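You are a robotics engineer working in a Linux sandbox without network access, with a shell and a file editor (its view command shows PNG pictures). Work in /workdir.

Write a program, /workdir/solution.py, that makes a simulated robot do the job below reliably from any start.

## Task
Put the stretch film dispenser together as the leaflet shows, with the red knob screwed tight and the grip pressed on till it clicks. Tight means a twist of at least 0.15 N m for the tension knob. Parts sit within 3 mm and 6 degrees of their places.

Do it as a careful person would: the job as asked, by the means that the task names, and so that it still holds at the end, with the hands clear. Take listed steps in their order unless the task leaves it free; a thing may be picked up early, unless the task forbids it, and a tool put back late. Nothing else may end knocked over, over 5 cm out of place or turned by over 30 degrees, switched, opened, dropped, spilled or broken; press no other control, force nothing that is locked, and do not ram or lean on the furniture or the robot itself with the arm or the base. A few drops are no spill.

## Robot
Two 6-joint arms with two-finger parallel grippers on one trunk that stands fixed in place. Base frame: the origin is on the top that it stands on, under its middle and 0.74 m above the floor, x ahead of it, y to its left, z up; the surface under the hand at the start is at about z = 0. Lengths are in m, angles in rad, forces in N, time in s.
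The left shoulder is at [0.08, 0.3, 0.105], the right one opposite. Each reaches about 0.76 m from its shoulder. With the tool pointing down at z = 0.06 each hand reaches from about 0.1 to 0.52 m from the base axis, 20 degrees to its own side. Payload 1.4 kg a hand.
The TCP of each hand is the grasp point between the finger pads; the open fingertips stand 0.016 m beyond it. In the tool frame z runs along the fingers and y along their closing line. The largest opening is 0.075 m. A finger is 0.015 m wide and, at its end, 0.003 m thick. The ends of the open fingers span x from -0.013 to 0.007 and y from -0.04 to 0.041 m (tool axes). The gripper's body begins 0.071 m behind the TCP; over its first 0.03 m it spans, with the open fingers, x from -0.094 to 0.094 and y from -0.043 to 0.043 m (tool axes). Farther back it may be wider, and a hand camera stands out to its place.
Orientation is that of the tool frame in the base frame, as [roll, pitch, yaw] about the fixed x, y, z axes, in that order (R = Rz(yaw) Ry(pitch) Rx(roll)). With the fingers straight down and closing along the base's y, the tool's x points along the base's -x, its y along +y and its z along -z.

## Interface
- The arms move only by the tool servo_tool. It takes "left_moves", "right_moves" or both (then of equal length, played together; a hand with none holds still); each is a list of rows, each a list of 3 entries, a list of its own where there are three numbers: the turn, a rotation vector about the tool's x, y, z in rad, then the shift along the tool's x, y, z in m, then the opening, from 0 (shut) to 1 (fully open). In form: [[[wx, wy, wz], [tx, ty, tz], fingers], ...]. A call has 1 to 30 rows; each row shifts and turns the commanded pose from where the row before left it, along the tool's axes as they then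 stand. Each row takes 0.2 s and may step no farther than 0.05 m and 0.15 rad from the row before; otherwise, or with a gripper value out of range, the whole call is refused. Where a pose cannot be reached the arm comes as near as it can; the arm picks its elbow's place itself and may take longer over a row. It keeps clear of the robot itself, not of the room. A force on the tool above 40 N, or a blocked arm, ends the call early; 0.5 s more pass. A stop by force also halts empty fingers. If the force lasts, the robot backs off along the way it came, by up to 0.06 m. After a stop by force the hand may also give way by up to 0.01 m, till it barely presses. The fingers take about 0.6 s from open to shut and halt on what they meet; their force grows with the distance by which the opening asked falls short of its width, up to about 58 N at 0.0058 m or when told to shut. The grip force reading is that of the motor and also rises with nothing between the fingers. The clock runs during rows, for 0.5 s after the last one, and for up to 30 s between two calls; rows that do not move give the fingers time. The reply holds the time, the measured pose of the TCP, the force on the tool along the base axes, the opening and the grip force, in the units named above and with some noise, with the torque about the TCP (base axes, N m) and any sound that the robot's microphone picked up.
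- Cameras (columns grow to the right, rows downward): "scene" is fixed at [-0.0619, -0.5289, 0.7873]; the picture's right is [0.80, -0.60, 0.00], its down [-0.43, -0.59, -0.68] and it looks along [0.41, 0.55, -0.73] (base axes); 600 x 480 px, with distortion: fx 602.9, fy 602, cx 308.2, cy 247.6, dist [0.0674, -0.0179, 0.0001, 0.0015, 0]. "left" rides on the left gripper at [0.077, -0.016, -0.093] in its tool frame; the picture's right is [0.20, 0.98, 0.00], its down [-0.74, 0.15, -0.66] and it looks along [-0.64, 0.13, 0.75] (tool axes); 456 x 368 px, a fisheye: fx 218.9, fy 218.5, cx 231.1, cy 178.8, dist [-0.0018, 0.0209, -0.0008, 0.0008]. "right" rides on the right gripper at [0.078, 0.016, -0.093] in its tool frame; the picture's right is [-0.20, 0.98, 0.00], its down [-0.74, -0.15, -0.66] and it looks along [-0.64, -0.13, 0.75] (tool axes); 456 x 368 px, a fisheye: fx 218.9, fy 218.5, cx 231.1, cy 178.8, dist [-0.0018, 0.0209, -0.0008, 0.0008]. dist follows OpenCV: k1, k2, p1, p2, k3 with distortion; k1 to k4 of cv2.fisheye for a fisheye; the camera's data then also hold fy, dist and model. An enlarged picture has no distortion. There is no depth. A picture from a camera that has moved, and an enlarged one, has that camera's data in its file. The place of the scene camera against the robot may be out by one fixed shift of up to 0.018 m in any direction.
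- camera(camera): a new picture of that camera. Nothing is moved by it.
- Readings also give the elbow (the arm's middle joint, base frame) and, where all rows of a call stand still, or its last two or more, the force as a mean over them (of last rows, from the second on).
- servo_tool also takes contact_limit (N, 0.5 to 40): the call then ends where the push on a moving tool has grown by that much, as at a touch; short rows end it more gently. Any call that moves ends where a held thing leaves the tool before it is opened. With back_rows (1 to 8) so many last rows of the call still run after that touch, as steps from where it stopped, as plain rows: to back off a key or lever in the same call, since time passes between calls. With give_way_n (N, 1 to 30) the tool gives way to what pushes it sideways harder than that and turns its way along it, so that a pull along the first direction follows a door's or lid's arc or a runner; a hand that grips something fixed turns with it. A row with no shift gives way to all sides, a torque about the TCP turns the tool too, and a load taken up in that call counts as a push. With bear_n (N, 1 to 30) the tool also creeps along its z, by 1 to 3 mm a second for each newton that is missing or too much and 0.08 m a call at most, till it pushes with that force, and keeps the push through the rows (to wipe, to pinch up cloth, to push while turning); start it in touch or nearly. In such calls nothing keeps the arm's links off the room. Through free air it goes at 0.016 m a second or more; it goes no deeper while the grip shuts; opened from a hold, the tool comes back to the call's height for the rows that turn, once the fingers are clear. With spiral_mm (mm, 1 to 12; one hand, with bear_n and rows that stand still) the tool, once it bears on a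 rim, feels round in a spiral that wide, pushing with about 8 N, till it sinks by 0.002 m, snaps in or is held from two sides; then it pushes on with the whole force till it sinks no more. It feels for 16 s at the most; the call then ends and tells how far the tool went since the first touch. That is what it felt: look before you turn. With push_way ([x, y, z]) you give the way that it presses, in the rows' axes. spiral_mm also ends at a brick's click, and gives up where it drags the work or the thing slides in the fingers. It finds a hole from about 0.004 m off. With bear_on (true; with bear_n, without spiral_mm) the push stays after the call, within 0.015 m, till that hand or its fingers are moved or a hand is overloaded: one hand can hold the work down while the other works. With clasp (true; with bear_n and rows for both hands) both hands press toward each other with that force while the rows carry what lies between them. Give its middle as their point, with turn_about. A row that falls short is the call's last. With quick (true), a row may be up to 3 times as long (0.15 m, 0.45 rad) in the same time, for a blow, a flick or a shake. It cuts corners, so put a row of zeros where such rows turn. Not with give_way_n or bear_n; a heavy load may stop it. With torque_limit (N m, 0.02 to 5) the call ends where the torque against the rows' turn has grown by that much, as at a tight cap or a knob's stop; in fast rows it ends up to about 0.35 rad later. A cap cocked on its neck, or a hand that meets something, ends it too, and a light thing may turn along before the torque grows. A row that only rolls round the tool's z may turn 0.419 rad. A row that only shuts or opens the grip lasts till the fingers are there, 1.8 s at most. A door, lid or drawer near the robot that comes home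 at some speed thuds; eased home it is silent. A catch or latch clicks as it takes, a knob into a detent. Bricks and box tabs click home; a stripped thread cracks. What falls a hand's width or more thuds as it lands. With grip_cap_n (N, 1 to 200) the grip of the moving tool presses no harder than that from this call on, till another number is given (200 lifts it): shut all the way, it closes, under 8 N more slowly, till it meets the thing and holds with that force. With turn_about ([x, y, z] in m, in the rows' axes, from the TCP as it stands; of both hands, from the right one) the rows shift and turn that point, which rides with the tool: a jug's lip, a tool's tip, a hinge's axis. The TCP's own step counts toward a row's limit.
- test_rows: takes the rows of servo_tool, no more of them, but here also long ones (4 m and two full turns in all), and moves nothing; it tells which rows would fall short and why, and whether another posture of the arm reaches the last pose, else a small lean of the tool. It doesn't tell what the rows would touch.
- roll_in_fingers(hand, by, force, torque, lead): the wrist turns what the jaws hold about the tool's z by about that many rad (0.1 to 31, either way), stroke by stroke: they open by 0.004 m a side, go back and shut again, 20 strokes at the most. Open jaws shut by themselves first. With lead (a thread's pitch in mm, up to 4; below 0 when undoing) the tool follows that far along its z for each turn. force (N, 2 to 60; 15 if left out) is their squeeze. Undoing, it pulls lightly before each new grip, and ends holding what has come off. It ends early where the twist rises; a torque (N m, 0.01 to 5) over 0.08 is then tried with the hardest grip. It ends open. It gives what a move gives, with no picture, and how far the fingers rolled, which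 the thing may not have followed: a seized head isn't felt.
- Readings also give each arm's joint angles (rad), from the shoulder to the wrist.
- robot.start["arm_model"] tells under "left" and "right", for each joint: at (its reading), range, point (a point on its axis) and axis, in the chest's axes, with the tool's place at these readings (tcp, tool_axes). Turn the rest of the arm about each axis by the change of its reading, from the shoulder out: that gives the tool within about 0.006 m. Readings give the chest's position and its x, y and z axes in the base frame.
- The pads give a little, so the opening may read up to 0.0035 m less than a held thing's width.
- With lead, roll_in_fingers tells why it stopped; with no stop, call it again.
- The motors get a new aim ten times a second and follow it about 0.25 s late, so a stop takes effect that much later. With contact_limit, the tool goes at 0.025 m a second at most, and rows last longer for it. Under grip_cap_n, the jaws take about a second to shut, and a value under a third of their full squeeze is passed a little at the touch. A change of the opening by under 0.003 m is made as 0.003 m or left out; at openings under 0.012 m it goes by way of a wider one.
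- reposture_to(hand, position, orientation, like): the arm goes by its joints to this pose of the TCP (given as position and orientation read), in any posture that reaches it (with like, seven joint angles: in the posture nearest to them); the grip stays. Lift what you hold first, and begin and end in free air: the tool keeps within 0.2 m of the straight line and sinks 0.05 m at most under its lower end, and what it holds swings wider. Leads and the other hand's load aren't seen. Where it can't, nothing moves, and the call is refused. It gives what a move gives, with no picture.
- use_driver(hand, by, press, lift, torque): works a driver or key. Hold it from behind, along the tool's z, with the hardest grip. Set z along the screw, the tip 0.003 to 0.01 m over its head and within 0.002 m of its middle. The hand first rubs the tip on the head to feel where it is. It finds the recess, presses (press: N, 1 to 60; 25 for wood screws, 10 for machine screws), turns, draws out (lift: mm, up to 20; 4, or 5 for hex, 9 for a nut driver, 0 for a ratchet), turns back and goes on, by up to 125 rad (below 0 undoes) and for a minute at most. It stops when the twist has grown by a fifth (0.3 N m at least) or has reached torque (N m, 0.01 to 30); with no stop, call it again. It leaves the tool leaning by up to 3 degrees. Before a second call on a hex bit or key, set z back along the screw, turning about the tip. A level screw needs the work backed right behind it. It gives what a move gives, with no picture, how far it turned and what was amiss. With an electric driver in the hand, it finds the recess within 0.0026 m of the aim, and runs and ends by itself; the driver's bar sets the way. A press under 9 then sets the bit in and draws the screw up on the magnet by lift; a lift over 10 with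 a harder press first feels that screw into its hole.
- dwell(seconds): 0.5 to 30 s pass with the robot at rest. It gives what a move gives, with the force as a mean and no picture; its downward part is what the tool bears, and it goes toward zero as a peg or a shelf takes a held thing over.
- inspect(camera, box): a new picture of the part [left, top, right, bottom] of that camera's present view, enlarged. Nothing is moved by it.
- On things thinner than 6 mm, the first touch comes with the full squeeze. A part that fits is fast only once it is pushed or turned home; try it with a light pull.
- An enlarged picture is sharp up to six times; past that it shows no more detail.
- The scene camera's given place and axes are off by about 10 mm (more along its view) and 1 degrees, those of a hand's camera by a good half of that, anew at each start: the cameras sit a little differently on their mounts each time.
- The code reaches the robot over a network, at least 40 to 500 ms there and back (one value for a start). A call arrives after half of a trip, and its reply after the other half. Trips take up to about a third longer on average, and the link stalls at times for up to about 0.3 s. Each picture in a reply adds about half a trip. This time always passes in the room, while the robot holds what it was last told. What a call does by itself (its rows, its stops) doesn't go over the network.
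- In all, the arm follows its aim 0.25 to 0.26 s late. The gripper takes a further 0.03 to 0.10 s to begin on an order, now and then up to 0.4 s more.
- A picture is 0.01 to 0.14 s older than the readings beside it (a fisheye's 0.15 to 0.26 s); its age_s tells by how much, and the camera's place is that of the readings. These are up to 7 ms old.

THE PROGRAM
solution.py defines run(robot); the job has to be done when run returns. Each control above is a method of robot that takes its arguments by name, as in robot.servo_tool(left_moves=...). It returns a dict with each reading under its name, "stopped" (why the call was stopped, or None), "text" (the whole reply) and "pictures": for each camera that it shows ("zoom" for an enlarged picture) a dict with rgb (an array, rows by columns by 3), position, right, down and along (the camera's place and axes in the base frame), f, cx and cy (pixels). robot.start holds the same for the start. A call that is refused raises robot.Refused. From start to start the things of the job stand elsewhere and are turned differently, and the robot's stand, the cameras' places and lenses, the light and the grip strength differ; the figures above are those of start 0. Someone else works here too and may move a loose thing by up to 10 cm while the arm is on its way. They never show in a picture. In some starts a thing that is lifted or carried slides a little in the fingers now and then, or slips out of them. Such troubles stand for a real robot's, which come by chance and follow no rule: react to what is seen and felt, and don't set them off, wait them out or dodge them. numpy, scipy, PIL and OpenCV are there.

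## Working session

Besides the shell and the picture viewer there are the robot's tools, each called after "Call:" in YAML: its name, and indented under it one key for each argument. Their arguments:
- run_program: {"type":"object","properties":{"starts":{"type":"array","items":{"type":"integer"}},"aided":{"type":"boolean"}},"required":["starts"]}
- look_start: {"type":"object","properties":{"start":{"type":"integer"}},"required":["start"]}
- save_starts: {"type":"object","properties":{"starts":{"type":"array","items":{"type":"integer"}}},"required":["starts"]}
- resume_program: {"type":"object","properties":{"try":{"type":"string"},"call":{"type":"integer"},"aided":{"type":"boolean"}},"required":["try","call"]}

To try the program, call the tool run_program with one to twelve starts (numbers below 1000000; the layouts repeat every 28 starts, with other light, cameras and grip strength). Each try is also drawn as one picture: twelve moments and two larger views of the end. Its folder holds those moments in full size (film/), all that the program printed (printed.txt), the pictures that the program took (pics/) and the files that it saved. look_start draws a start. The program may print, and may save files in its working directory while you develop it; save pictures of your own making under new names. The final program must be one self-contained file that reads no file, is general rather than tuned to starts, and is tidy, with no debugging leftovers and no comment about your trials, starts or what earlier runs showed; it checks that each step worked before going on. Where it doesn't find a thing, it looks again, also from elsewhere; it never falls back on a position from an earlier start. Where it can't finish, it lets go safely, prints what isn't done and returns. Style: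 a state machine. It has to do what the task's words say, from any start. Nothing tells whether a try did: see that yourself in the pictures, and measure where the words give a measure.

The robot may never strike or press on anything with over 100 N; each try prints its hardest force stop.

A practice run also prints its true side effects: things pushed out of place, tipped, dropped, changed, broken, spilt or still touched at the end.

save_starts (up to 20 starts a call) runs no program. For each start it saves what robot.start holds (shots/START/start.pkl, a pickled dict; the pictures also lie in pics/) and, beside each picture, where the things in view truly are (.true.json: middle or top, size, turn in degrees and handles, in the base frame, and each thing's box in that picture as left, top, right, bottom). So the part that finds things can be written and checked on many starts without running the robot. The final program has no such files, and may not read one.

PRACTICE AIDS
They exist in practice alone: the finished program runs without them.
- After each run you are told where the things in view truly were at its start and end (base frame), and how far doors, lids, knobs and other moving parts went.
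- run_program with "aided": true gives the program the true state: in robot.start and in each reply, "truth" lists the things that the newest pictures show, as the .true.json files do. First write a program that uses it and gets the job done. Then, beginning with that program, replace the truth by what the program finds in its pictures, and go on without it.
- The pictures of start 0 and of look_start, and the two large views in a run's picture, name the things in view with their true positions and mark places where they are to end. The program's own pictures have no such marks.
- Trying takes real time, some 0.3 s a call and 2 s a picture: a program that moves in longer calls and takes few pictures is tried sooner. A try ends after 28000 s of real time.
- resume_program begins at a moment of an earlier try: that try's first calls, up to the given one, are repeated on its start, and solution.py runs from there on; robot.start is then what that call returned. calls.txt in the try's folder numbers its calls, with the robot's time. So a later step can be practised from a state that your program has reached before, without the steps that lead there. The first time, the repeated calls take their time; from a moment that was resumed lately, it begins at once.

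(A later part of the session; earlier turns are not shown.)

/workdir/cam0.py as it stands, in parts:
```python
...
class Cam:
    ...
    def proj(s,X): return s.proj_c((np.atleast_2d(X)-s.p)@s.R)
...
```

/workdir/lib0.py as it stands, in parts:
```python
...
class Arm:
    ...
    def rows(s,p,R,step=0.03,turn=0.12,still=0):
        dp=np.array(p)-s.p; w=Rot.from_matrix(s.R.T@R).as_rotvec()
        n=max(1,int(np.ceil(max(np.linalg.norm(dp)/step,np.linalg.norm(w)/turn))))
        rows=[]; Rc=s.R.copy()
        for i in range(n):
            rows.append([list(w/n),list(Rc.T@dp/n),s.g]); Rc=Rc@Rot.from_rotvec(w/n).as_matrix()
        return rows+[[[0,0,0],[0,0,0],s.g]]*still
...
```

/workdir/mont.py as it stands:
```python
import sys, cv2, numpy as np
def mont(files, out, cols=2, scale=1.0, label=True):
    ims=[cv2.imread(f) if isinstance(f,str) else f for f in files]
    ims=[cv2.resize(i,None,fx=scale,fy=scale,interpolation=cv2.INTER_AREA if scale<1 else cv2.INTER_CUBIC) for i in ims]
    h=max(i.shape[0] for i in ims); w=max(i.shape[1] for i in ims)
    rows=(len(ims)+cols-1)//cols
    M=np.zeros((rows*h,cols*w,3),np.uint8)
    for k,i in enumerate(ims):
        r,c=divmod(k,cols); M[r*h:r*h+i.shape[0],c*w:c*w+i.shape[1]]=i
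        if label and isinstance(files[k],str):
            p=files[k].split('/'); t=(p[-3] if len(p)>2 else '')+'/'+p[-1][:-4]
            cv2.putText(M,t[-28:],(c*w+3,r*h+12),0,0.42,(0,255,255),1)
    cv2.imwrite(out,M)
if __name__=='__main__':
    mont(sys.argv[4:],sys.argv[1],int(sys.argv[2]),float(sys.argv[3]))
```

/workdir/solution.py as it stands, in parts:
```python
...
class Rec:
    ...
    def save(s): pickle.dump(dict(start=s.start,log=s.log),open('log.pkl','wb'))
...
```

```bash
cd /workdir; cat > lib1.py <<'EOF'
import pickle
import cv2
import numpy as np
from scipy.spatial.transform import Rotation
np.set_printoptions(precision=4,suppress=True,linewidth=160)
UP = np.array([0.0, 0.0, 1.0])
JOINTS = [0, 1, 3, 4, 5, 6]

def unit(v):
    v = np.asarray(v, float)
    return v / (np.linalg.norm(v, axis=-1, keepdims=True) + 1e-12)

def rot(w):
    return cv2.Rodrigues(np.asarray(w, float))[0]

def rotvec(R):
    return Rotation.from_matrix(R).as_rotvec()

def pose(p=(0, 0, 0), R=None):
    T = np.eye(4)
    T[:3, 3] = p
    if R is not None:
        T[:3, :3] = R
    return T

def inv(T):
    return pose(-T[:3, :3].T @ T[:3, 3], T[:3, :3].T)

def apply(T, X):
    return np.asarray(X) @ T[:3, :3].T + T[:3, 3]

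def twist(x):
    return pose(x[:3], rot(x[3:6]))

def tool_axes(yaw, tilt):
    return rot(UP * yaw) @ rot([0, -tilt, 0]) @ np.diag([-1.0, 1.0, -1.0])

def wrap(a):
    return (a + np.pi) % (2 * np.pi) - np.pi

def angle_about(axis, a, b):
    a, b = a - axis * (a @ axis), b - axis * (b @ axis)
    return np.arctan2(axis @ np.cross(a, b), a @ b)

class Chain:
    def __init__(self, start, side):
        m, chest = start["arm_model"][side], np.array(start["chest position"])
        self.at = np.array(m["at"])[JOINTS]
        self.range = np.array(m["range"])[JOINTS]
        self.points = np.array(m["point"])[JOINTS] + chest
        self.axes = unit(np.array(m["axis"])[JOINTS])
        self.tool = pose(m["tcp"] + chest, Rotation.from_matrix(np.array(m["tool_axes"]).T).as_matrix())
        p5, p6, a6 = self.points[4], self.points[5], self.axes[5]
        self.wrist = p6 + a6 * ((p5 - p6) @ a6)
        self.wrist_in_tool = apply(inv(self.tool), self.wrist)

    def links(self, q):
        T, out = np.eye(4), []
        for point, axis, a in zip(self.points, self.axes, q - self.at):
            R = rot(axis * a)
            T = T @ pose(point - R @ point, R)
            out.append(T)
        return out

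    def forward(self, q):
        return self.links(q)[-1] @ self.tool

    def inverse(self, T):
        P, A, n = self.points, self.axes, self.axes[1]
        wrist = apply(T, self.wrist_in_tool)
        d0 = angle_about(A[0], self.wrist - P[0], wrist - P[0])
        back = rot(-A[0] * d0)
        wrist, D = P[0] + back @ (wrist - P[0]), back @ T[:3, :3] @ self.tool[:3, :3].T
        pitch = angle_about(n, A[5], D @ A[5])
        span = wrist - rot(n * pitch) @ (self.wrist - P[3]) - P[1]
        upper, fore = P[2] - P[1], P[3] - P[2]
        a, b, c = np.linalg.norm([upper, fore, span], axis=1)
        if not abs(a - b) < c < a + b:
            return None
        d2 = np.arccos((c * c - a * a - b * b) / (2 * a * b)) - angle_about(n, upper, fore)
        d1 = angle_about(n, upper + rot(n * d2) @ fore, span)
        D = rot(-n * pitch) @ D
        d4 = angle_about(A[4], A[5], D @ A[5])
        d5 = angle_about(A[5], n, rot(-A[4] * d4) @ D @ n)
        q = self.at + [d0, d1, d2, pitch - d1 - d2, d4, d5]
        middle = self.range.mean(axis=1)
        return middle + wrap(q - middle)

    def slack(self, q):
        return -1.0 if q is None else min((q - self.range[:, 0]).min(), (self.range[:, 1] - q).min())

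def read_pose(r, side):
    return pose(r[side + "_position"], Rotation.from_euler("xyz", r[side + "_orientation"]).as_matrix())

def read_q(r, side):
    return np.array(r[side + "_joint angles"])[JOINTS]

class Arm:
    def __init__(s, robot, side):
        s.robot = robot; s.side = side; s.chain = Chain(robot.start, side); s.g = 1.0
    @property
    def T(s): return read_pose(s.robot.last, s.side)
    @property
    def q(s): return read_q(s.robot.last, s.side)
    def play(s, Ts, still=0, **kw):
        prev = s.T; rows = []
        for T in Ts:
            D = inv(prev) @ T; rows.append([list(rotvec(D[:3, :3])), list(D[:3, 3]), s.g]); prev = T
        rows += [[[0, 0, 0], [0, 0, 0], s.g]] * still
        for i in range(0, len(rows), 30):
            r = s.robot.servo_tool(**{s.side + '_moves': rows[i:i + 30]}, **kw)
            if r['stopped'] or 'out of reach' in r['text']:
                print('STOP', r['stopped'], [t for t in r['text'].split('\n') if 'reach' in t]); break
        return r
    def line(s, T, step=0.02, still=0, **kw):
        T0 = s.T; w = rotvec(T0[:3, :3].T @ T[:3, :3]); d = T[:3, 3] - T0[:3, 3]
        n = max(1, int(np.ceil(max(np.linalg.norm(d) / step, np.linalg.norm(w) / 0.1))))
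        return s.play([pose(T0[:3, 3] + d * t, T0[:3, :3] @ rot(w * t)) for t in np.arange(1, n + 1) / n], still, **kw)
    def joint(s, T, still=0):
        q1 = s.chain.inverse(T)
        if s.chain.slack(q1) < 0.06:
            print('unreachable', T[:3, 3], q1); return None
        q0 = s.q; n = 1
        while True:
            Ts = [s.chain.forward(q0 + (q1 - q0) * t) for t in np.arange(1, n + 1) / n]; Ts[-1] = T
            Ds = [inv(a) @ b for a, b in zip([s.T] + Ts, Ts)]
            if max(np.linalg.norm(D[:3, 3]) for D in Ds) < 0.035 and max(np.linalg.norm(rotvec(D[:3, :3])) for D in Ds) < 0.13: break
            n += 1
        r = s.play(Ts, still)
        print(s.side, T[:3, 3], 'err', np.round((s.T[:3, 3] - T[:3, 3]) * 1e3, 1), np.round(np.degrees(rotvec(s.T[:3, :3] @ T[:3, :3].T)), 1))
        return r
def P(x,y,z,yaw,a): return pose([x,y,z],tool_axes(np.radians(yaw),np.radians(a)))
def handcam(robot,side):
    c=Cam(robot.start['pictures'][side]); T=read_pose(robot.last,side)@inv(read_pose(robot.start,side))@pose(c.p,c.R)
    c.p=T[:3,3]; c.R=T[:3,:3]
    return c
def zoom(robot,name,pts,m=12):
    c=Cam(robot.start['pictures']['scene']) if name=='scene' else handcam(robot,name)
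    uv=c.proj(np.array(pts)); h,w=c.rgb.shape[:2]
    b=[max(0,uv[:,0].min()-m),max(0,uv[:,1].min()-m),min(w,uv[:,0].max()+m),min(h,uv[:,1].max()+m)]
    try: return robot.inspect(camera=name,box=[int(v) for v in b])
    except robot.Refused as e: print('refused',b,e)
def cube(c,s): return [np.array(c)+np.array([i,j,k])*np.array(s)/2 for i in(-1,1) for j in(-1,1) for k in(-1,1)]
Rot=Rotation
EOF
cat cam0.py >> lib1.py
python3 - <<'EOF'
from lib1 import *
st=pickle.load(open('shots/1/start.pkl','rb'))
rng=np.random.default_rng(0)
for side in('left','right'):
    c=Chain(st,side); print(c.wrist_in_tool)
    for i in range(4):
        q=np.array([rng.uniform(-1,1),rng.uniform(-.5,1),rng.uniform(.5,2),rng.uniform(-1,1.5),rng.uniform(.5,2.5),rng.uniform(-2,2)])
        print(c.inverse(c.forward(q))-q)
st=pickle.load(open('shots/0/start.pkl','rb')); c=Chain(st,'left'); cam=Cam(st['pictures']['scene'])
for p in ([0.4,0.15,0.3],[0.38,0.15,0.33],[0.45,0.1,0.3]):
  v=unit(np.array(p)-cam.p); z=unit(np.cross(v,UP)); 
  for name,y in (('y',v),('-y',-v),('x',np.cross(z,v)),('-x',-np.cross(z,v))):
    R=np.c_[np.cross(y,z),y,z]; q=c.inverse(pose(p,R)); print(p,name,q,c.slack(q),cam.proj(p))
EOF
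```

```text
[-0.044   0.0001 -0.1663]
[-0.0009 -0.0003  0.0005  0.0003  0.0004  0.001 ]
[ 0.  0. -0.  0. -0.  0.]
[-0.0001 -0.      0.      0.     -0.      0.0001]
[-0. -0.  0. -0.  0.  0.]
[-0.044  -0.0001 -0.1663]
[-0.      0.     -0.0001  0.0001  0.     -0.    ]
[-0.0001  0.     -0.      0.     -0.0001 -0.    ]
[ 0. -0.  0.  0.  0.  0.]
[-0.      0.      0.0001 -0.0001 -0.     -0.    ]
[0.4, 0.15, 0.3] y [ 0.1744 -0.5049  2.3086 -0.2329  1.1478  0.5355] 0.7457573423403128 [[286.1851  72.6931]]
[0.4, 0.15, 0.3] -y [ 0.3765 -0.5216  2.621  -0.5287  1.3499 -2.6061] -0.5465861053950993 [[286.1851  72.6931]]
[0.4, 0.15, 0.3] x [ 0.4513 -0.5804  2.4044 -0.2532  1.4247 -1.0353] 0.649967778041427 [[286.1851  72.6931]]
[0.4, 0.15, 0.3] -x [ 0.1119 -0.4381  2.5159 -0.5071  1.0854  2.1063] -0.04683795034982241 [[286.1851  72.6931]]
[0.38, 0.15, 0.33] y [ 0.2108 -0.5845  2.2233 -0.0681  1.2046  0.5139] 0.8310161964517828 [[274.4378  58.5126]]
[0.38, 0.15, 0.33] -y [ 0.4302 -0.6476  2.5534 -0.335   1.4241 -2.6277] -0.5682488264254761 [[274.4378  58.5126]]
[0.38, 0.15, 0.33] x [ 0.5202 -0.6487  2.3153 -0.0958  1.514  -1.057 ] 0.7390718708845796 [[274.4378  58.5126]]
[0.38, 0.15, 0.33] -x [ 0.134  -0.5682  2.4551 -0.3161  1.1278  2.0847] -0.02517879118852351 [[274.4378  58.5126]]
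[0.45, 0.1, 0.3] y [ 0.2742 -0.2251  2.1337 -0.3378  1.1618  0.541 ] 0.9206279028811979 [[332.6205  76.3592]]
[0.45, 0.1, 0.3] -y [ 0.4283 -0.2049  2.4288 -0.6532  1.3159 -2.6006] -0.5410632246070586 [[332.6205  76.3592]]
[0.45, 0.1, 0.3] x [ 0.4828 -0.2915  2.2424 -0.3801  1.3704 -1.0298] 0.8119234169438778 [[332.6205  76.3592]]
[0.45, 0.1, 0.3] -x [ 0.2268 -0.1428  2.3144 -0.6008  1.1145  2.1118] -0.052356157496758815 [[332.6205  76.3592]]
```

```bash
cd /workdir; cp lib1.py solution.py; cat >> solution.py <<'EOF'
def run(robot):
    robot=Rec(robot)
    T={t['name']:t for t in robot.start['truth']}
    L=Arm(robot,'left'); R=Arm(robot,'right')
    for A,s in((L,1),(R,-1)):
        p=A.T[:3,3]; A.line(P(p[0],p[1],0.17,0,14)); A.joint(P(0.3,0.35*s,0.23,0,22))
    cam=Cam(robot.start['pictures']['scene'])
    F=np.array(T['dispenser frame']['centre'])
    fpts=cube([F[0],F[1],0.016],[0.19,0.1,0.008])+[[F[0]+0.05,F[1],0.17],[F[0]-0.05,F[1],0.12]]
    robot.tag='scene'; zoom(robot,'scene',fpts,5)
    if abs(cam.p[1]+0.5289)<0.001:
        p=np.array([0.45,0.1,0.27]); v=unit(p-np.array([0,0.0,0])-cam.p); z=unit(np.cross(v,UP))
        for y in (v,np.cross(z,v)):
            TT=pose(p,np.c_[np.cross(y,z),y,z]); L.joint(TT,1); robot.tag='gripper'
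            zoom(robot,'scene',apply(TT,cube([0,0,-0.08],[0.2,0.2,0.2])),0)
        L.joint(P(0.3,0.3,0.25,0,25))
    y=F[1]
    for A,poses in ((L,[(.25,y+.1,.22,-30,15),(.28,y,.21,0,15),(.3,y+.1,.21,-60,20),(.33,y+.1,.21,-90,20),(.3,y+.05,.22,-30,20),(.375,y,.21,-30,22),(.375,y,.21,-60,26),(.375,y,.21,0,26),(.375,y,.28,-30,36),(.3,y-.06,.22,10,30),(.22,y-.03,.21,10,25),(.2,y+.05,.21,-20,15),(.25,y+.1,.3,-40,30),(.25,y+.1,.22,-30,15),(.375,y,.21,-30,22),(.3,.35,.23,0,22)]),
                    (R,[(.25,y-.15,.22,50,20),(.3,y-.15,.21,80,25),(.22,y-.1,.21,45,20),(.18,y-.1,.21,20,20),(.3,y-.1,.22,60,30),(.2,y-.2,.21,50,12),(.25,y-.15,.3,50,35),(.25,y-.15,.22,50,20),(.3,-.3,.23,0,22)])):
        for k,ps in enumerate(poses):
            if A.joint(P(*ps),1) is None or k==len(poses)-1: continue
            robot.tag='frame'; zoom(robot,A.side,fpts)
    for n in ('brake disc','black core plug','stretch film roll','thrust collar','orange core plug','tension knob','rubber grip'):
        if n not in T: continue
        c=np.array(T[n]['centre']); A,s=(L,1) if c[1]>-0.05 else (R,-1)
        az=np.degrees(np.arctan2(c[1]-0.3*s,c[0]-0.06))
        if A.joint(P(c[0],c[1],0.22,az,30)) is None: continue
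        z=0.16 if 'roll' in n or 'black' in n or abs(c[1]-y)<0.13 else 0.09
        A.joint(P(c[0],c[1],z,az,22),1); robot.tag=n
        zoom(robot,A.side,cube(c,T[n]['size'] if 'grip' not in n else [0.11,0.11,0.03]),5)
        A.joint(P(c[0],c[1],0.22,az,30))
    robot.save()
EOF
```

```text
(no output)
```

Call:
run_program:
  starts: [0,4,8]
  aided: true

```text
start 0: the program ran to its end; ended at 99 s after 72 calls; force stops 0; side effects: none; picture: runs/006_start0/film.png
truly, at the start (base frame, m): brake disc middle [0.428, 0.012, 0.017], turned 66.0 degrees; black core plug middle [0.325, 0.35, 0.026], turned -90.0 degrees; stretch film roll middle [0.42, 0.303, 0.062], turned 77.0 degrees; orange core plug middle [0.46, -0.35, 0.027], turned -67.0 degrees; thrust collar middle [0.298, 0.036, 0.017], turned -39.0 degrees; tension knob middle [0.411, -0.182, 0.025], turned -159.0 degrees; rubber grip middle [0.361, -0.325, 0.029], turned -114.0 degrees; dispenser frame middle [0.325, 0.115, 0.09], turned -180.0 degrees; orange t-shirt middle [0.597, -0.347, 0.04], its own corners (two of the hem, then the upper outer ends) [[0.553, -0.354, 0.006], [0.598, -0.355, 0.005], [0.652, -0.425, 0.005], [0.584, -0.237, 0.005]], the middle of its top edge [0.644, -0.332, 0.006], 19% lying open; white clothes tub middle [0.599, -0.34, 0.038], turned -90.0 degrees; grey work board middle [0.325, 0.05, 0.009], turned -90.0 degrees; leaflet middle [0.599, 0.08, 0.133], turned -90.0 degrees; bundle of card pads middle [0.606, 0.57, 0.014], turned -87.0 degrees
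truly, at the end (base frame, m): brake disc middle [0.428, 0.012, 0.017], turned 66.0 degrees; black core plug middle [0.325, 0.35, 0.026], turned -90.0 degrees; stretch film roll middle [0.437, 0.355, 0.062], turned 80.0 degrees; orange core plug middle [0.46, -0.35, 0.027], turned -67.0 degrees; thrust collar middle [0.298, 0.036, 0.017], turned -39.0 degrees; tension knob middle [0.411, -0.182, 0.025], turned -159.0 degrees; rubber grip middle [0.361, -0.325, 0.029], turned -115.0 degrees; dispenser frame middle [0.325, 0.115, 0.09], turned -180.0 degrees; grey work board middle [0.325, 0.05, 0.009], turned -90.0 degrees; orange t-shirt middle [0.597, -0.347, 0.04], its own corners (two of the hem, then the upper outer ends) [[0.553, -0.354, 0.006], [0.598, -0.355, 0.005], [0.652, -0.425, 0.005], [0.584, -0.237, 0.005]], the middle of its top edge [0.644, -0.332, 0.006], 19% lying open; white clothes tub middle [0.599, -0.34, 0.038], turned -90.0 degrees; leaflet middle [0.599, 0.08, 0.133], turned -90.0 degrees
left [0.375 0.115 0.28 ] err [-2.2 -0.8 -1.9] [0.1 0.3 0.3]
left [0.3   0.055 0.22 ] err [0.5 1.  5.9] [-0.7 -0.3 -0.2]
unreachable [0.22  0.085 0.21 ] [ 1.0374 -0.053   1.5255  1.5068  1.9776  1.1784]
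unreachable [0.2   0.165 0.21 ] [ 0.7685 -0.2945  1.7137  1.4824  1.6764  0.4067]
unreachable [0.25  0.215 0.3  ] [ 0.3464 -0.2835  1.3406  1.5878  1.3977 -0.3078]
unreachable [0.25  0.215 0.22 ] [ 0.4207 -0.2375  1.6322  1.4863  1.5442 -0.0994]
left [0.375 0.115 0.21 ] err [-1.1  0.4 -1.5] [ 0.6 -0.1  0.1]
left [0.3  0.35 0.23] err [ 3.7 -0.4 -1.8] [ 0.  -0.2 -0.2]
right [ 0.25  -0.035  0.22 ] err [-3.8 -1.9  2.1] [ 0.4 -0.1  0.2]
right [ 0.3   -0.035  0.21 ] err [0.7 0.9 1.7] [-0.1 -0.1 -0.3]
right [0.22  0.015 0.21 ] err [-0.5  0.8 -2. ] [0.1 0.1 0.5]
right [0.18  0.015 0.21 ] err [ 1.2  0.  -1.5] [-0.7  0.3 -0.1]
right [0.3   0.015 0.22 ] err [ 0.1 -2.3  4. ] [ 0.2 -0.6 -0.3]
right [ 0.2   -0.085  0.21 ] err [ 0.3  1.7 -1.7] [ 0.7  0.4 -0. ]
right [ 0.25  -0.035  0.3  ] err [-1.2 -0.2 -0.2] [-0.4  0.1  0.2]
right [ 0.25  -0.035  0.22 ] err [ 0.9 -0.3 -0.2] [ 0.  -0.4  0.1]
right [ 0.3  -0.3   0.23] err [ 1.2 -0.6 -2.2] [-0.1  0.2  0.2]
left [0.428 0.012 0.22 ] err [ 1.4 -1.1  2.2] [-0.1 -0.1 -0. ]
left [0.428 0.012 0.16 ] err [-1.5  1.6 -1.1] [-0.2  0.  -0.1]
left [0.428 0.012 0.22 ] err [ 0.9 -0.6 -5. ] [0.3 0.5 0.1]
left [0.325 0.35  0.22 ] err [-1.  -1.4  4.9] [ 0.  -0.  -0.2]
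left [0.325 0.35  0.16 ] err [-1.1 -0.7  0.3] [ 0.2 -0.8  0. ]
left [0.325 0.35  0.22 ] err [ 0.6  1.4 -3.2] [-0.2  0.8  0.1]
left [0.42  0.303 0.22 ] err [-0.7  3.6  1.9] [-0.2 -0.3  0.5]
left [0.42  0.303 0.16 ] err [ 1.3 -1.3  3.7] [ 0.1 -0.5 -0.2]
left [0.42  0.303 0.22 ] err [ 2.6 -1.1 -6.6] [-0.1  0.7 -0.1]
left [0.298 0.036 0.22 ] err [0.9 0.6 4. ] [ 0.  -0.1  0.4]
left [0.298 0.036 0.16 ] err [-1.8  0.5  0.6] [-0.  -0.1 -0.3]
left [0.298 0.036 0.22 ] err [-0.9 -1.1 -3.2] [ 0.3  0.2 -0.2]
right [ 0.46 -0.35  0.22] err [-0.7  2.   3.7] [ 0.1 -0.3  0.1]
right [ 0.46 -0.35  0.09] err [-1.7  0.1  0.7] [ 0.1  0.1 -0.2]
right [ 0.46 -0.35  0.22] err [ 2.3 -1.  -5. ] [ 0.1  0.5 -0.2]
right [ 0.411 -0.182  0.22 ] err [ 2.3 -0.5  1.2] [-0.3 -0.  -0.3]
right [ 0.411 -0.182  0.09 ] err [-1.9  0.1  3.7] [ 0.3 -0.9  0.3]
right [ 0.411 -0.182  0.22 ] err [ 1.7  0.3 -5.9] [-0.2  0.8 -0.2]
right [ 0.361 -0.325  0.22 ] err [-0.3  3.3  2.1] [-0.2 -0.2  0.7]
right [ 0.361 -0.325  0.09 ] err [-0.1 -0.7  1.2] [ 0.3 -0.5 -0.3]
right [ 0.361 -0.325  0.22 ] err [ 0.1 -1.2 -5.5] [ 0.1  1.1 -0.3]

start 4: the program ran to its end; ended at 84 s after 67 calls; force stops 0; side effects: none; picture: runs/006_start4/film.png
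truly, at the start (base frame, m): brake disc middle [0.405, 0.035, 0.017], turned -71.0 degrees; black core plug middle [0.325, 0.35, 0.026], turned -90.0 degrees; stretch film roll middle [0.443, 0.316, 0.062], turned 26.0 degrees; orange core plug middle [0.449, -0.182, 0.027], turned -132.0 degrees; thrust collar middle [0.339, 0.014, 0.017], turned -127.0 degrees; tension knob middle [0.42, -0.331, 0.025], turned -180.0 degrees; rubber grip middle [0.312, -0.291, 0.029], turned 15.0 degrees; dispenser frame middle [0.325, 0.115, 0.09], turned -180.0 degrees; orange t-shirt middle [0.597, -0.347, 0.04], its own corners (two of the hem, then the upper outer ends) [[0.553, -0.354, 0.006], [0.598, -0.355, 0.005], [0.652, -0.425, 0.005], [0.584, -0.237, 0.005]], the middle of its top edge [0.644, -0.332, 0.006], 19% lying open; white clothes tub middle [0.599, -0.34, 0.038], turned -90.0 degrees; grey work board middle [0.325, 0.05, 0.009], turned -90.0 degrees; leaflet middle [0.599, 0.08, 0.133], turned -90.0 degrees; bundle of card pads middle [0.606, 0.57, 0.014], turned -87.0 degrees
truly, at the end (base frame, m): brake disc middle [0.405, 0.035, 0.017], turned -71.0 degrees; black core plug middle [0.325, 0.35, 0.026], turned -90.0 degrees; stretch film roll middle [0.443, 0.316, 0.062], turned 26.0 degrees; orange core plug middle [0.449, -0.182, 0.027], turned -132.0 degrees; thrust collar middle [0.339, 0.014, 0.017], turned -127.0 degrees; tension knob middle [0.42, -0.331, 0.025], turned -180.0 degrees; rubber grip middle [0.312, -0.291, 0.029], turned 15.0 degrees; dispenser frame middle [0.325, 0.115, 0.09], turned -180.0 degrees; grey work board middle [0.325, 0.05, 0.009], turned -90.0 degrees; leaflet middle [0.599, 0.08, 0.133], turned -90.0 degrees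; orange t-shirt middle [0.597, -0.347, 0.04], its own corners (two of the hem, then the upper outer ends) [[0.553, -0.354, 0.006], [0.598, -0.355, 0.005], [0.652, -0.425, 0.005], [0.584, -0.237, 0.005]], the middle of its top edge [0.644, -0.332, 0.006], 19% lying open; white clothes tub middle [0.599, -0.34, 0.038], turned -90.0 degrees
-0.5]
left [0.375 0.115 0.28 ] err [-0.1  0.1 -1.9] [0.3 0.2 0.5]
left [0.3   0.055 0.22 ] err [ 0.4 -1.3  5.1] [-0.8 -0.7 -0.3]
unreachable [0.22  0.085 0.21 ] [ 1.0377 -0.0533  1.5262  1.5066  1.9777  1.1786]
unreachable [0.2   0.165 0.21 ] [ 0.7686 -0.295   1.7144  1.4823  1.6764  0.4067]
unreachable [0.25  0.215 0.3  ] [ 0.3459 -0.2837  1.3412  1.5877  1.3974 -0.3082]
unreachable [0.25  0.215 0.22 ] [ 0.4204 -0.2378  1.6329  1.4862  1.5441 -0.0997]
left [0.375 0.115 0.21 ] err [-2.7  1.6 -0.4] [0.5 0.1 0.3]
left [0.3  0.35 0.23] err [ 3.7  0.3 -0.9] [ 0.2 -0.1  0.1]
right [ 0.25  -0.035  0.22 ] err [-4.2 -2.9 -0.4] [0.3 0.2 0.4]
right [ 0.3   -0.035  0.21 ] err [-0.4  1.3  1.6] [-0.4 -0.4 -0.2]
right [0.22  0.015 0.21 ] err [ 2.3  0.5 -0.4] [0.8 0.  0.3]
right [0.18  0.015 0.21 ] err [ 0.8  0.5 -0.4] [-0.5  0.4 -0.1]
right [0.3   0.015 0.22 ] err [-1.9 -0.6 -0.1] [-0.4 -0.2 -0.3]
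right [ 0.2   -0.085  0.21 ] err [2.3 1.6 0.5] [0.3 0.  0.2]
right [ 0.25  -0.035  0.3  ] err [-3.4 -2.2 -1. ] [ 0.   0.3 -0.1]
right [ 0.25  -0.035  0.22 ] err [ 1.1 -0.4  3.6] [-0.  -0.8 -0.3]
right [ 0.3  -0.3   0.23] err [ 4.9  0.9 -2.7] [-0.2  0.3  0.2]
left [0.405 0.035 0.22 ] err [-5.8 -0.8  0.6] [-0.1  0.5 -0.4]
left [0.405 0.035 0.16 ] err [ 1.2 -1.1  2.2] [-0.6 -0.7  0.1]
left [0.405 0.035 0.22 ] err [ 2.2 -1.3 -7. ] [0.7 1.1 0.1]
left [0.325 0.35  0.22 ] err [0.6 1.4 2.1] [-0.2 -0.4 -0.3]
left [0.325 0.35  0.16 ] err [-0.8  1.1  1.6] [-0.1 -0.4  0.2]
left [0.325 0.35  0.22 ] err [ 0.7  0.2 -4.1] [-0.   0.5  0.2]
left [0.443 0.316 0.22 ] err [-2.9  0.5  3.1] [-0.  -0.1 -0. ]
left [0.443 0.316 0.16 ] err [ 3.2 -1.4  1.4] [ 0.  -0.5  0.1]
left [0.443 0.316 0.22 ] err [ 1.6 -0.8 -4.3] [ 0.1  0.7 -0.1]
left [0.339 0.014 0.22 ] err [-1.9  2.7  3.4] [-0.3 -0.4 -0.1]
left [0.339 0.014 0.16 ] err [-0.2 -0.3  1. ] [-0.1 -0.2 -0.1]
left [0.339 0.014 0.22 ] err [ 1.3 -0.2 -4.2] [0.3 0.4 0.1]
right [ 0.449 -0.182  0.22 ] err [-3.9 -0.8 -1.4] [ 0.2  0.2 -0.1]
right [ 0.449 -0.182  0.09 ] err [2.8 1.5 4.1] [ 0.2 -0.5  0.1]
right [ 0.449 -0.182  0.22 ] err [ 2.1 -0.4 -7. ] [-0.4  0.9 -0.1]
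right [ 0.42  -0.331  0.22 ] err [0.4 0.3 2.5] [-0.1 -0.3  0.3]
right [ 0.42  -0.331  0.09 ] err [-1.1  1.7  3.4] [ 0.2 -0.3 -0.1]
right [ 0.42  -0.331  0.22 ] err [ 0.3 -0.7 -4.9] [ 0.3  0.6 -0.2]
right [ 0.312 -0.291  0.22 ] err [ 2.2 -2.   3.7] [-0.2 -1.  -0.1]
right [ 0.312 -0.291  0.09 ] err [-4.8  0.3 -0.6] [-0.   0.3  0.2]
right [ 0.312 -0.291  0.22 ] err [ 1.6  0.2 -4.2] [-0.   0.6  0.1]

start 8: the program ran to its end; ended at 64 s after 53 calls; force stops 0; side effects: none; picture: runs/006_start8/film.png
truly, at the start (base frame, m): brake disc middle [0.413, 0.074, 0.017], turned 141.0 degrees; black core plug middle [0.388, 0.493, 0.026], turned -75.0 degrees; stretch film roll middle [0.369, 0.415, 0.062], turned 180.0 degrees; orange core plug middle [0.446, -0.097, 0.027], turned -105.0 degrees; thrust collar middle [0.45, -0.022, 0.017], turned 115.0 degrees; tension knob middle [0.393, -0.265, 0.025], turned 89.0 degrees; rubber grip middle [0.303, -0.253, 0.029], turned -1.0 degrees; orange t-shirt middle [0.597, -0.247, 0.04], its own corners (two of the hem, then the upper outer ends) [[0.553, -0.254, 0.006], [0.598, -0.255, 0.005], [0.652, -0.325, 0.005], [0.584, -0.137, 0.005]], the middle of its top edge [0.644, -0.232, 0.006], 19% lying open; white clothes tub middle [0.599, -0.24, 0.038], turned -90.0 degrees; dispenser frame middle [0.325, 0.215, 0.09], turned -180.0 degrees; grey work board middle [0.325, 0.15, 0.009], turned -90.0 degrees; bundle of card pads middle [0.606, 0.67, 0.014], turned -87.0 degrees
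truly, at the end (base frame, m): brake disc middle [0.413, 0.074, 0.017], turned 141.0 degrees; black core plug middle [0.388, 0.493, 0.026], turned -75.0 degrees; stretch film roll middle [0.369, 0.415, 0.062], turned 180.0 degrees; orange core plug middle [0.446, -0.097, 0.027], turned -105.0 degrees; thrust collar middle [0.45, -0.022, 0.017], turned 115.0 degrees; tension knob middle [0.393, -0.265, 0.025], turned 89.0 degrees; rubber grip middle [0.303, -0.253, 0.029], turned -1.0 degrees; dispenser frame middle [0.325, 0.215, 0.09], turned -180.0 degrees; grey work board middle [0.325, 0.15, 0.009], turned -90.0 degrees; leaflet middle [0.599, 0.18, 0.133], turned -90.0 degrees; orange t-shirt middle [0.597, -0.247, 0.04], its own corners (two of the hem, then the upper outer ends) [[0.553, -0.254, 0.006], [0.598, -0.255, 0.005], [0.652, -0.325, 0.005], [0.584, -0.137, 0.005]], the middle of its top edge [0.644, -0.232, 0.006], 19% lying open; white clothes tub middle [0.599, -0.24, 0.038], turned -90.0 degrees; bundle of card pads middle [0.606, 0.67, 0.014], turned -87.0 degrees
t [0.375 0.215 0.21 ] err [-2.2 -0.5  0.9] [-0.2 -0.  -0.2]
left [0.375 0.215 0.21 ] err [2. 1. 1.] [ 0.1 -0.6  0.6]
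left [0.375 0.215 0.21 ] err [ 0.7  0.9 -1.6] [-0.2  0.8 -0.5]
left [0.375 0.215 0.28 ] err [-0.7 -0.6 -1.3] [ 0.2 -0.2  0.4]
left [0.3   0.155 0.22 ] err [1.5 0.2 0.7] [-0.3 -0.2 -0.4]
left [0.22  0.185 0.21 ] err [-0.5  0.8  3. ] [ 0.5 -0.1  0.4]
unreachable [0.2   0.265 0.21 ] [ 0.2448 -0.4743  1.8191  1.5364  1.5438 -0.1008]
unreachable [0.25  0.315 0.3  ] [-0.2755 -0.2414  1.2866  1.7824  1.1445 -0.9052]
unreachable [0.25  0.315 0.22 ] [-0.0803 -0.2871  1.6652  1.5465  1.4232 -0.5879]
left [0.375 0.215 0.21 ] err [-0.9 -1.2 -2.4] [-0.1  0.2 -0.1]
left [0.3  0.35 0.23] err [ 1.3 -1.9 -0.8] [-0.  -0.4 -0.5]
unreachable [0.25  0.065 0.22 ] [1.0995 0.5355 0.7394 1.5258 1.6479 0.2136]
right [0.3   0.065 0.21 ] err [0.9 1.5 3.9] [-0.  -0.  -0.2]
unreachable [0.22  0.115 0.21 ] None
unreachable [0.18  0.115 0.21 ] None
right [0.3   0.115 0.22 ] err [ 0.8 -1.4  1.7] [0.3 0.1 0.2]
unreachable [0.2   0.015 0.21 ] [1.1462 0.3328 1.0723 1.5345 1.6271 0.2678]
unreachable [0.25  0.065 0.3  ] [1.1274 0.4544 0.5601 1.5314 1.7159 0.2101]
unreachable [0.25  0.065 0.22 ] [1.0995 0.5355 0.7394 1.5258 1.6479 0.2136]
right [ 0.3  -0.3   0.23] err [ 0.6  2.1 -0.2] [-0.3 -0.6  0.2]
left [0.413 0.074 0.22 ] err [0.1 3.1 0. ] [-0.1  0.5  0.1]
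left [0.413 0.074 0.09 ] err [ 2.1 -0.5  5.5] [-0.4 -0.5  0.2]
left [0.413 0.074 0.22 ] err [ 1.2 -1.8 -7.5] [0.5 0.5 0. ]
left [0.388 0.493 0.22 ] err [-2.3  2.3  0.9] [-0.1 -0.2  0.1]
left [0.388 0.493 0.16 ] err [-1.4  0.4  3.1] [ 0.3 -0.4 -0.1]
left [0.388 0.493 0.22 ] err [ 1.1 -0.4 -3.2] [-0.4  0.6  0.1]
left [0.369 0.415 0.22 ] err [ 1.5 -0.6  2.7] [-0.1 -0.   0.1]
left [0.369 0.415 0.16 ] err [-0.7  1.3  1.8] [ 0.5 -0.5 -0.3]
left [0.369 0.415 0.22 ] err [ 1.8  0.3 -3.4] [-0.2  0.3 -0.2]
unreachable [ 0.45  -0.022  0.22 ] None
right [ 0.446 -0.097  0.22 ] err [-2.4 -1.2 -1.9] [ 0.   0.5 -0.3]
right [ 0.446 -0.097  0.09 ] err [2.4 0.7 3.8] [ 0.1 -0.6  0.2]
right [ 0.446 -0.097  0.22 ] err [ 2.1  1.6 -7.7] [-0.5  0.8  0.1]
right [ 0.393 -0.265  0.22 ] err [-0.3  0.2  2.2] [-0.  -0.4  0.1]
right [ 0.393 -0.265  0.09 ] err [-0.9 -0.8  1.2] [ 0.4 -0.2 -0. ]
right [ 0.393 -0.265  0.22 ] err [ 0.7  0.4 -3.2] [-0.1  0.7  0.1]
right [ 0.303 -0.253  0.22 ] err [ 1.3 -0.1  2.5] [-0.  -0.8 -0.1]
right [ 0.303 -0.253  0.09 ] err [-1.8 -1.   1.4] [-0.2  0.1  0. ]
right [ 0.303 -0.253  0.22 ] err [ 0.9 -0.3 -2.9] [ 0.   0.4 -0.1]
```

```bash
cd /workdir; cat > show.py <<'EOF'
import sys,pickle,cv2,numpy as np
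from mont import mont
def pics(run,tags=None):
    D=pickle.load(open(f'runs/{run}/log.pkl','rb')); out=[]
    for i,l in enumerate(D['log']):
        for n,p in l['r'].get('pictures',{}).items():
            if tags is None or tags(l['tag']): out.append((i,l,p))
    return D,out
def bgr(p,t=None):
    im=np.ascontiguousarray(p['rgb'][:,:,::-1]).copy()
    if t is not None: cv2.putText(im,str(t),(3,14),0,0.5,(0,255,255),1)
    return im
EOF
python3 - <<'EOF'
from show import *
from lib1 import *
D,ps=pics('006_start0',lambda t:t=='gripper')
ims=[]
for k,(i,l,p) in enumerate(ps):
    c=Cam(p); T=read_pose(l['state'],'left')
    # orthographic-like resample in the tool plane
    s=3000; a=np.arange(-0.13,0.13,1/s); z=np.arange(-0.2,0.04,1/s)
    A,Z=np.meshgrid(a,z)
    X=np.c_[A.ravel(),0*A.ravel(),Z.ravel()] if k==0 else np.c_[0*A.ravel()-0.03,A.ravel(),Z.ravel()]
    uv=c.proj(apply(T,X)).astype(np.float32).reshape(*A.shape,2)
    im=cv2.remap(bgr(p),uv[...,0],uv[...,1],cv2.INTER_CUBIC); im=(255*(im/255.)**0.6).astype(np.uint8)
    for v in np.arange(-0.12,0.13,0.02):
        x=int((v+0.13)*s); cv2.line(im,(x,0),(x,2000),(0,0,255) if abs(v)<1e-6 else (0,200,0),1); cv2.putText(im,'%d'%round(v*1e3),(x+2,12),0,0.4,(255,0,0),1)
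    for v in np.arange(-0.18,0.04,0.02):
        y=int((v+0.2)*s); cv2.line(im,(0,y),(2000,y),(0,0,255) if abs(v)<1e-6 else (0,200,0),1); cv2.putText(im,'%d'%round(v*1e3),(2,y-2),0,0.4,(255,0,0),1)
    ims.append(im)
mont(ims,'v/a.png',2)
D,ps=pics('006_start0',lambda t:t not in('gripper','frame','scene'))
D,ps2=pics('006_start4',lambda t:t in('rubber grip',))
mont([bgr(p,l['tag']) for i,l,p in ps+ps2],'v/b.png',4,0.85)
EOF
```

```text
(no output)
```

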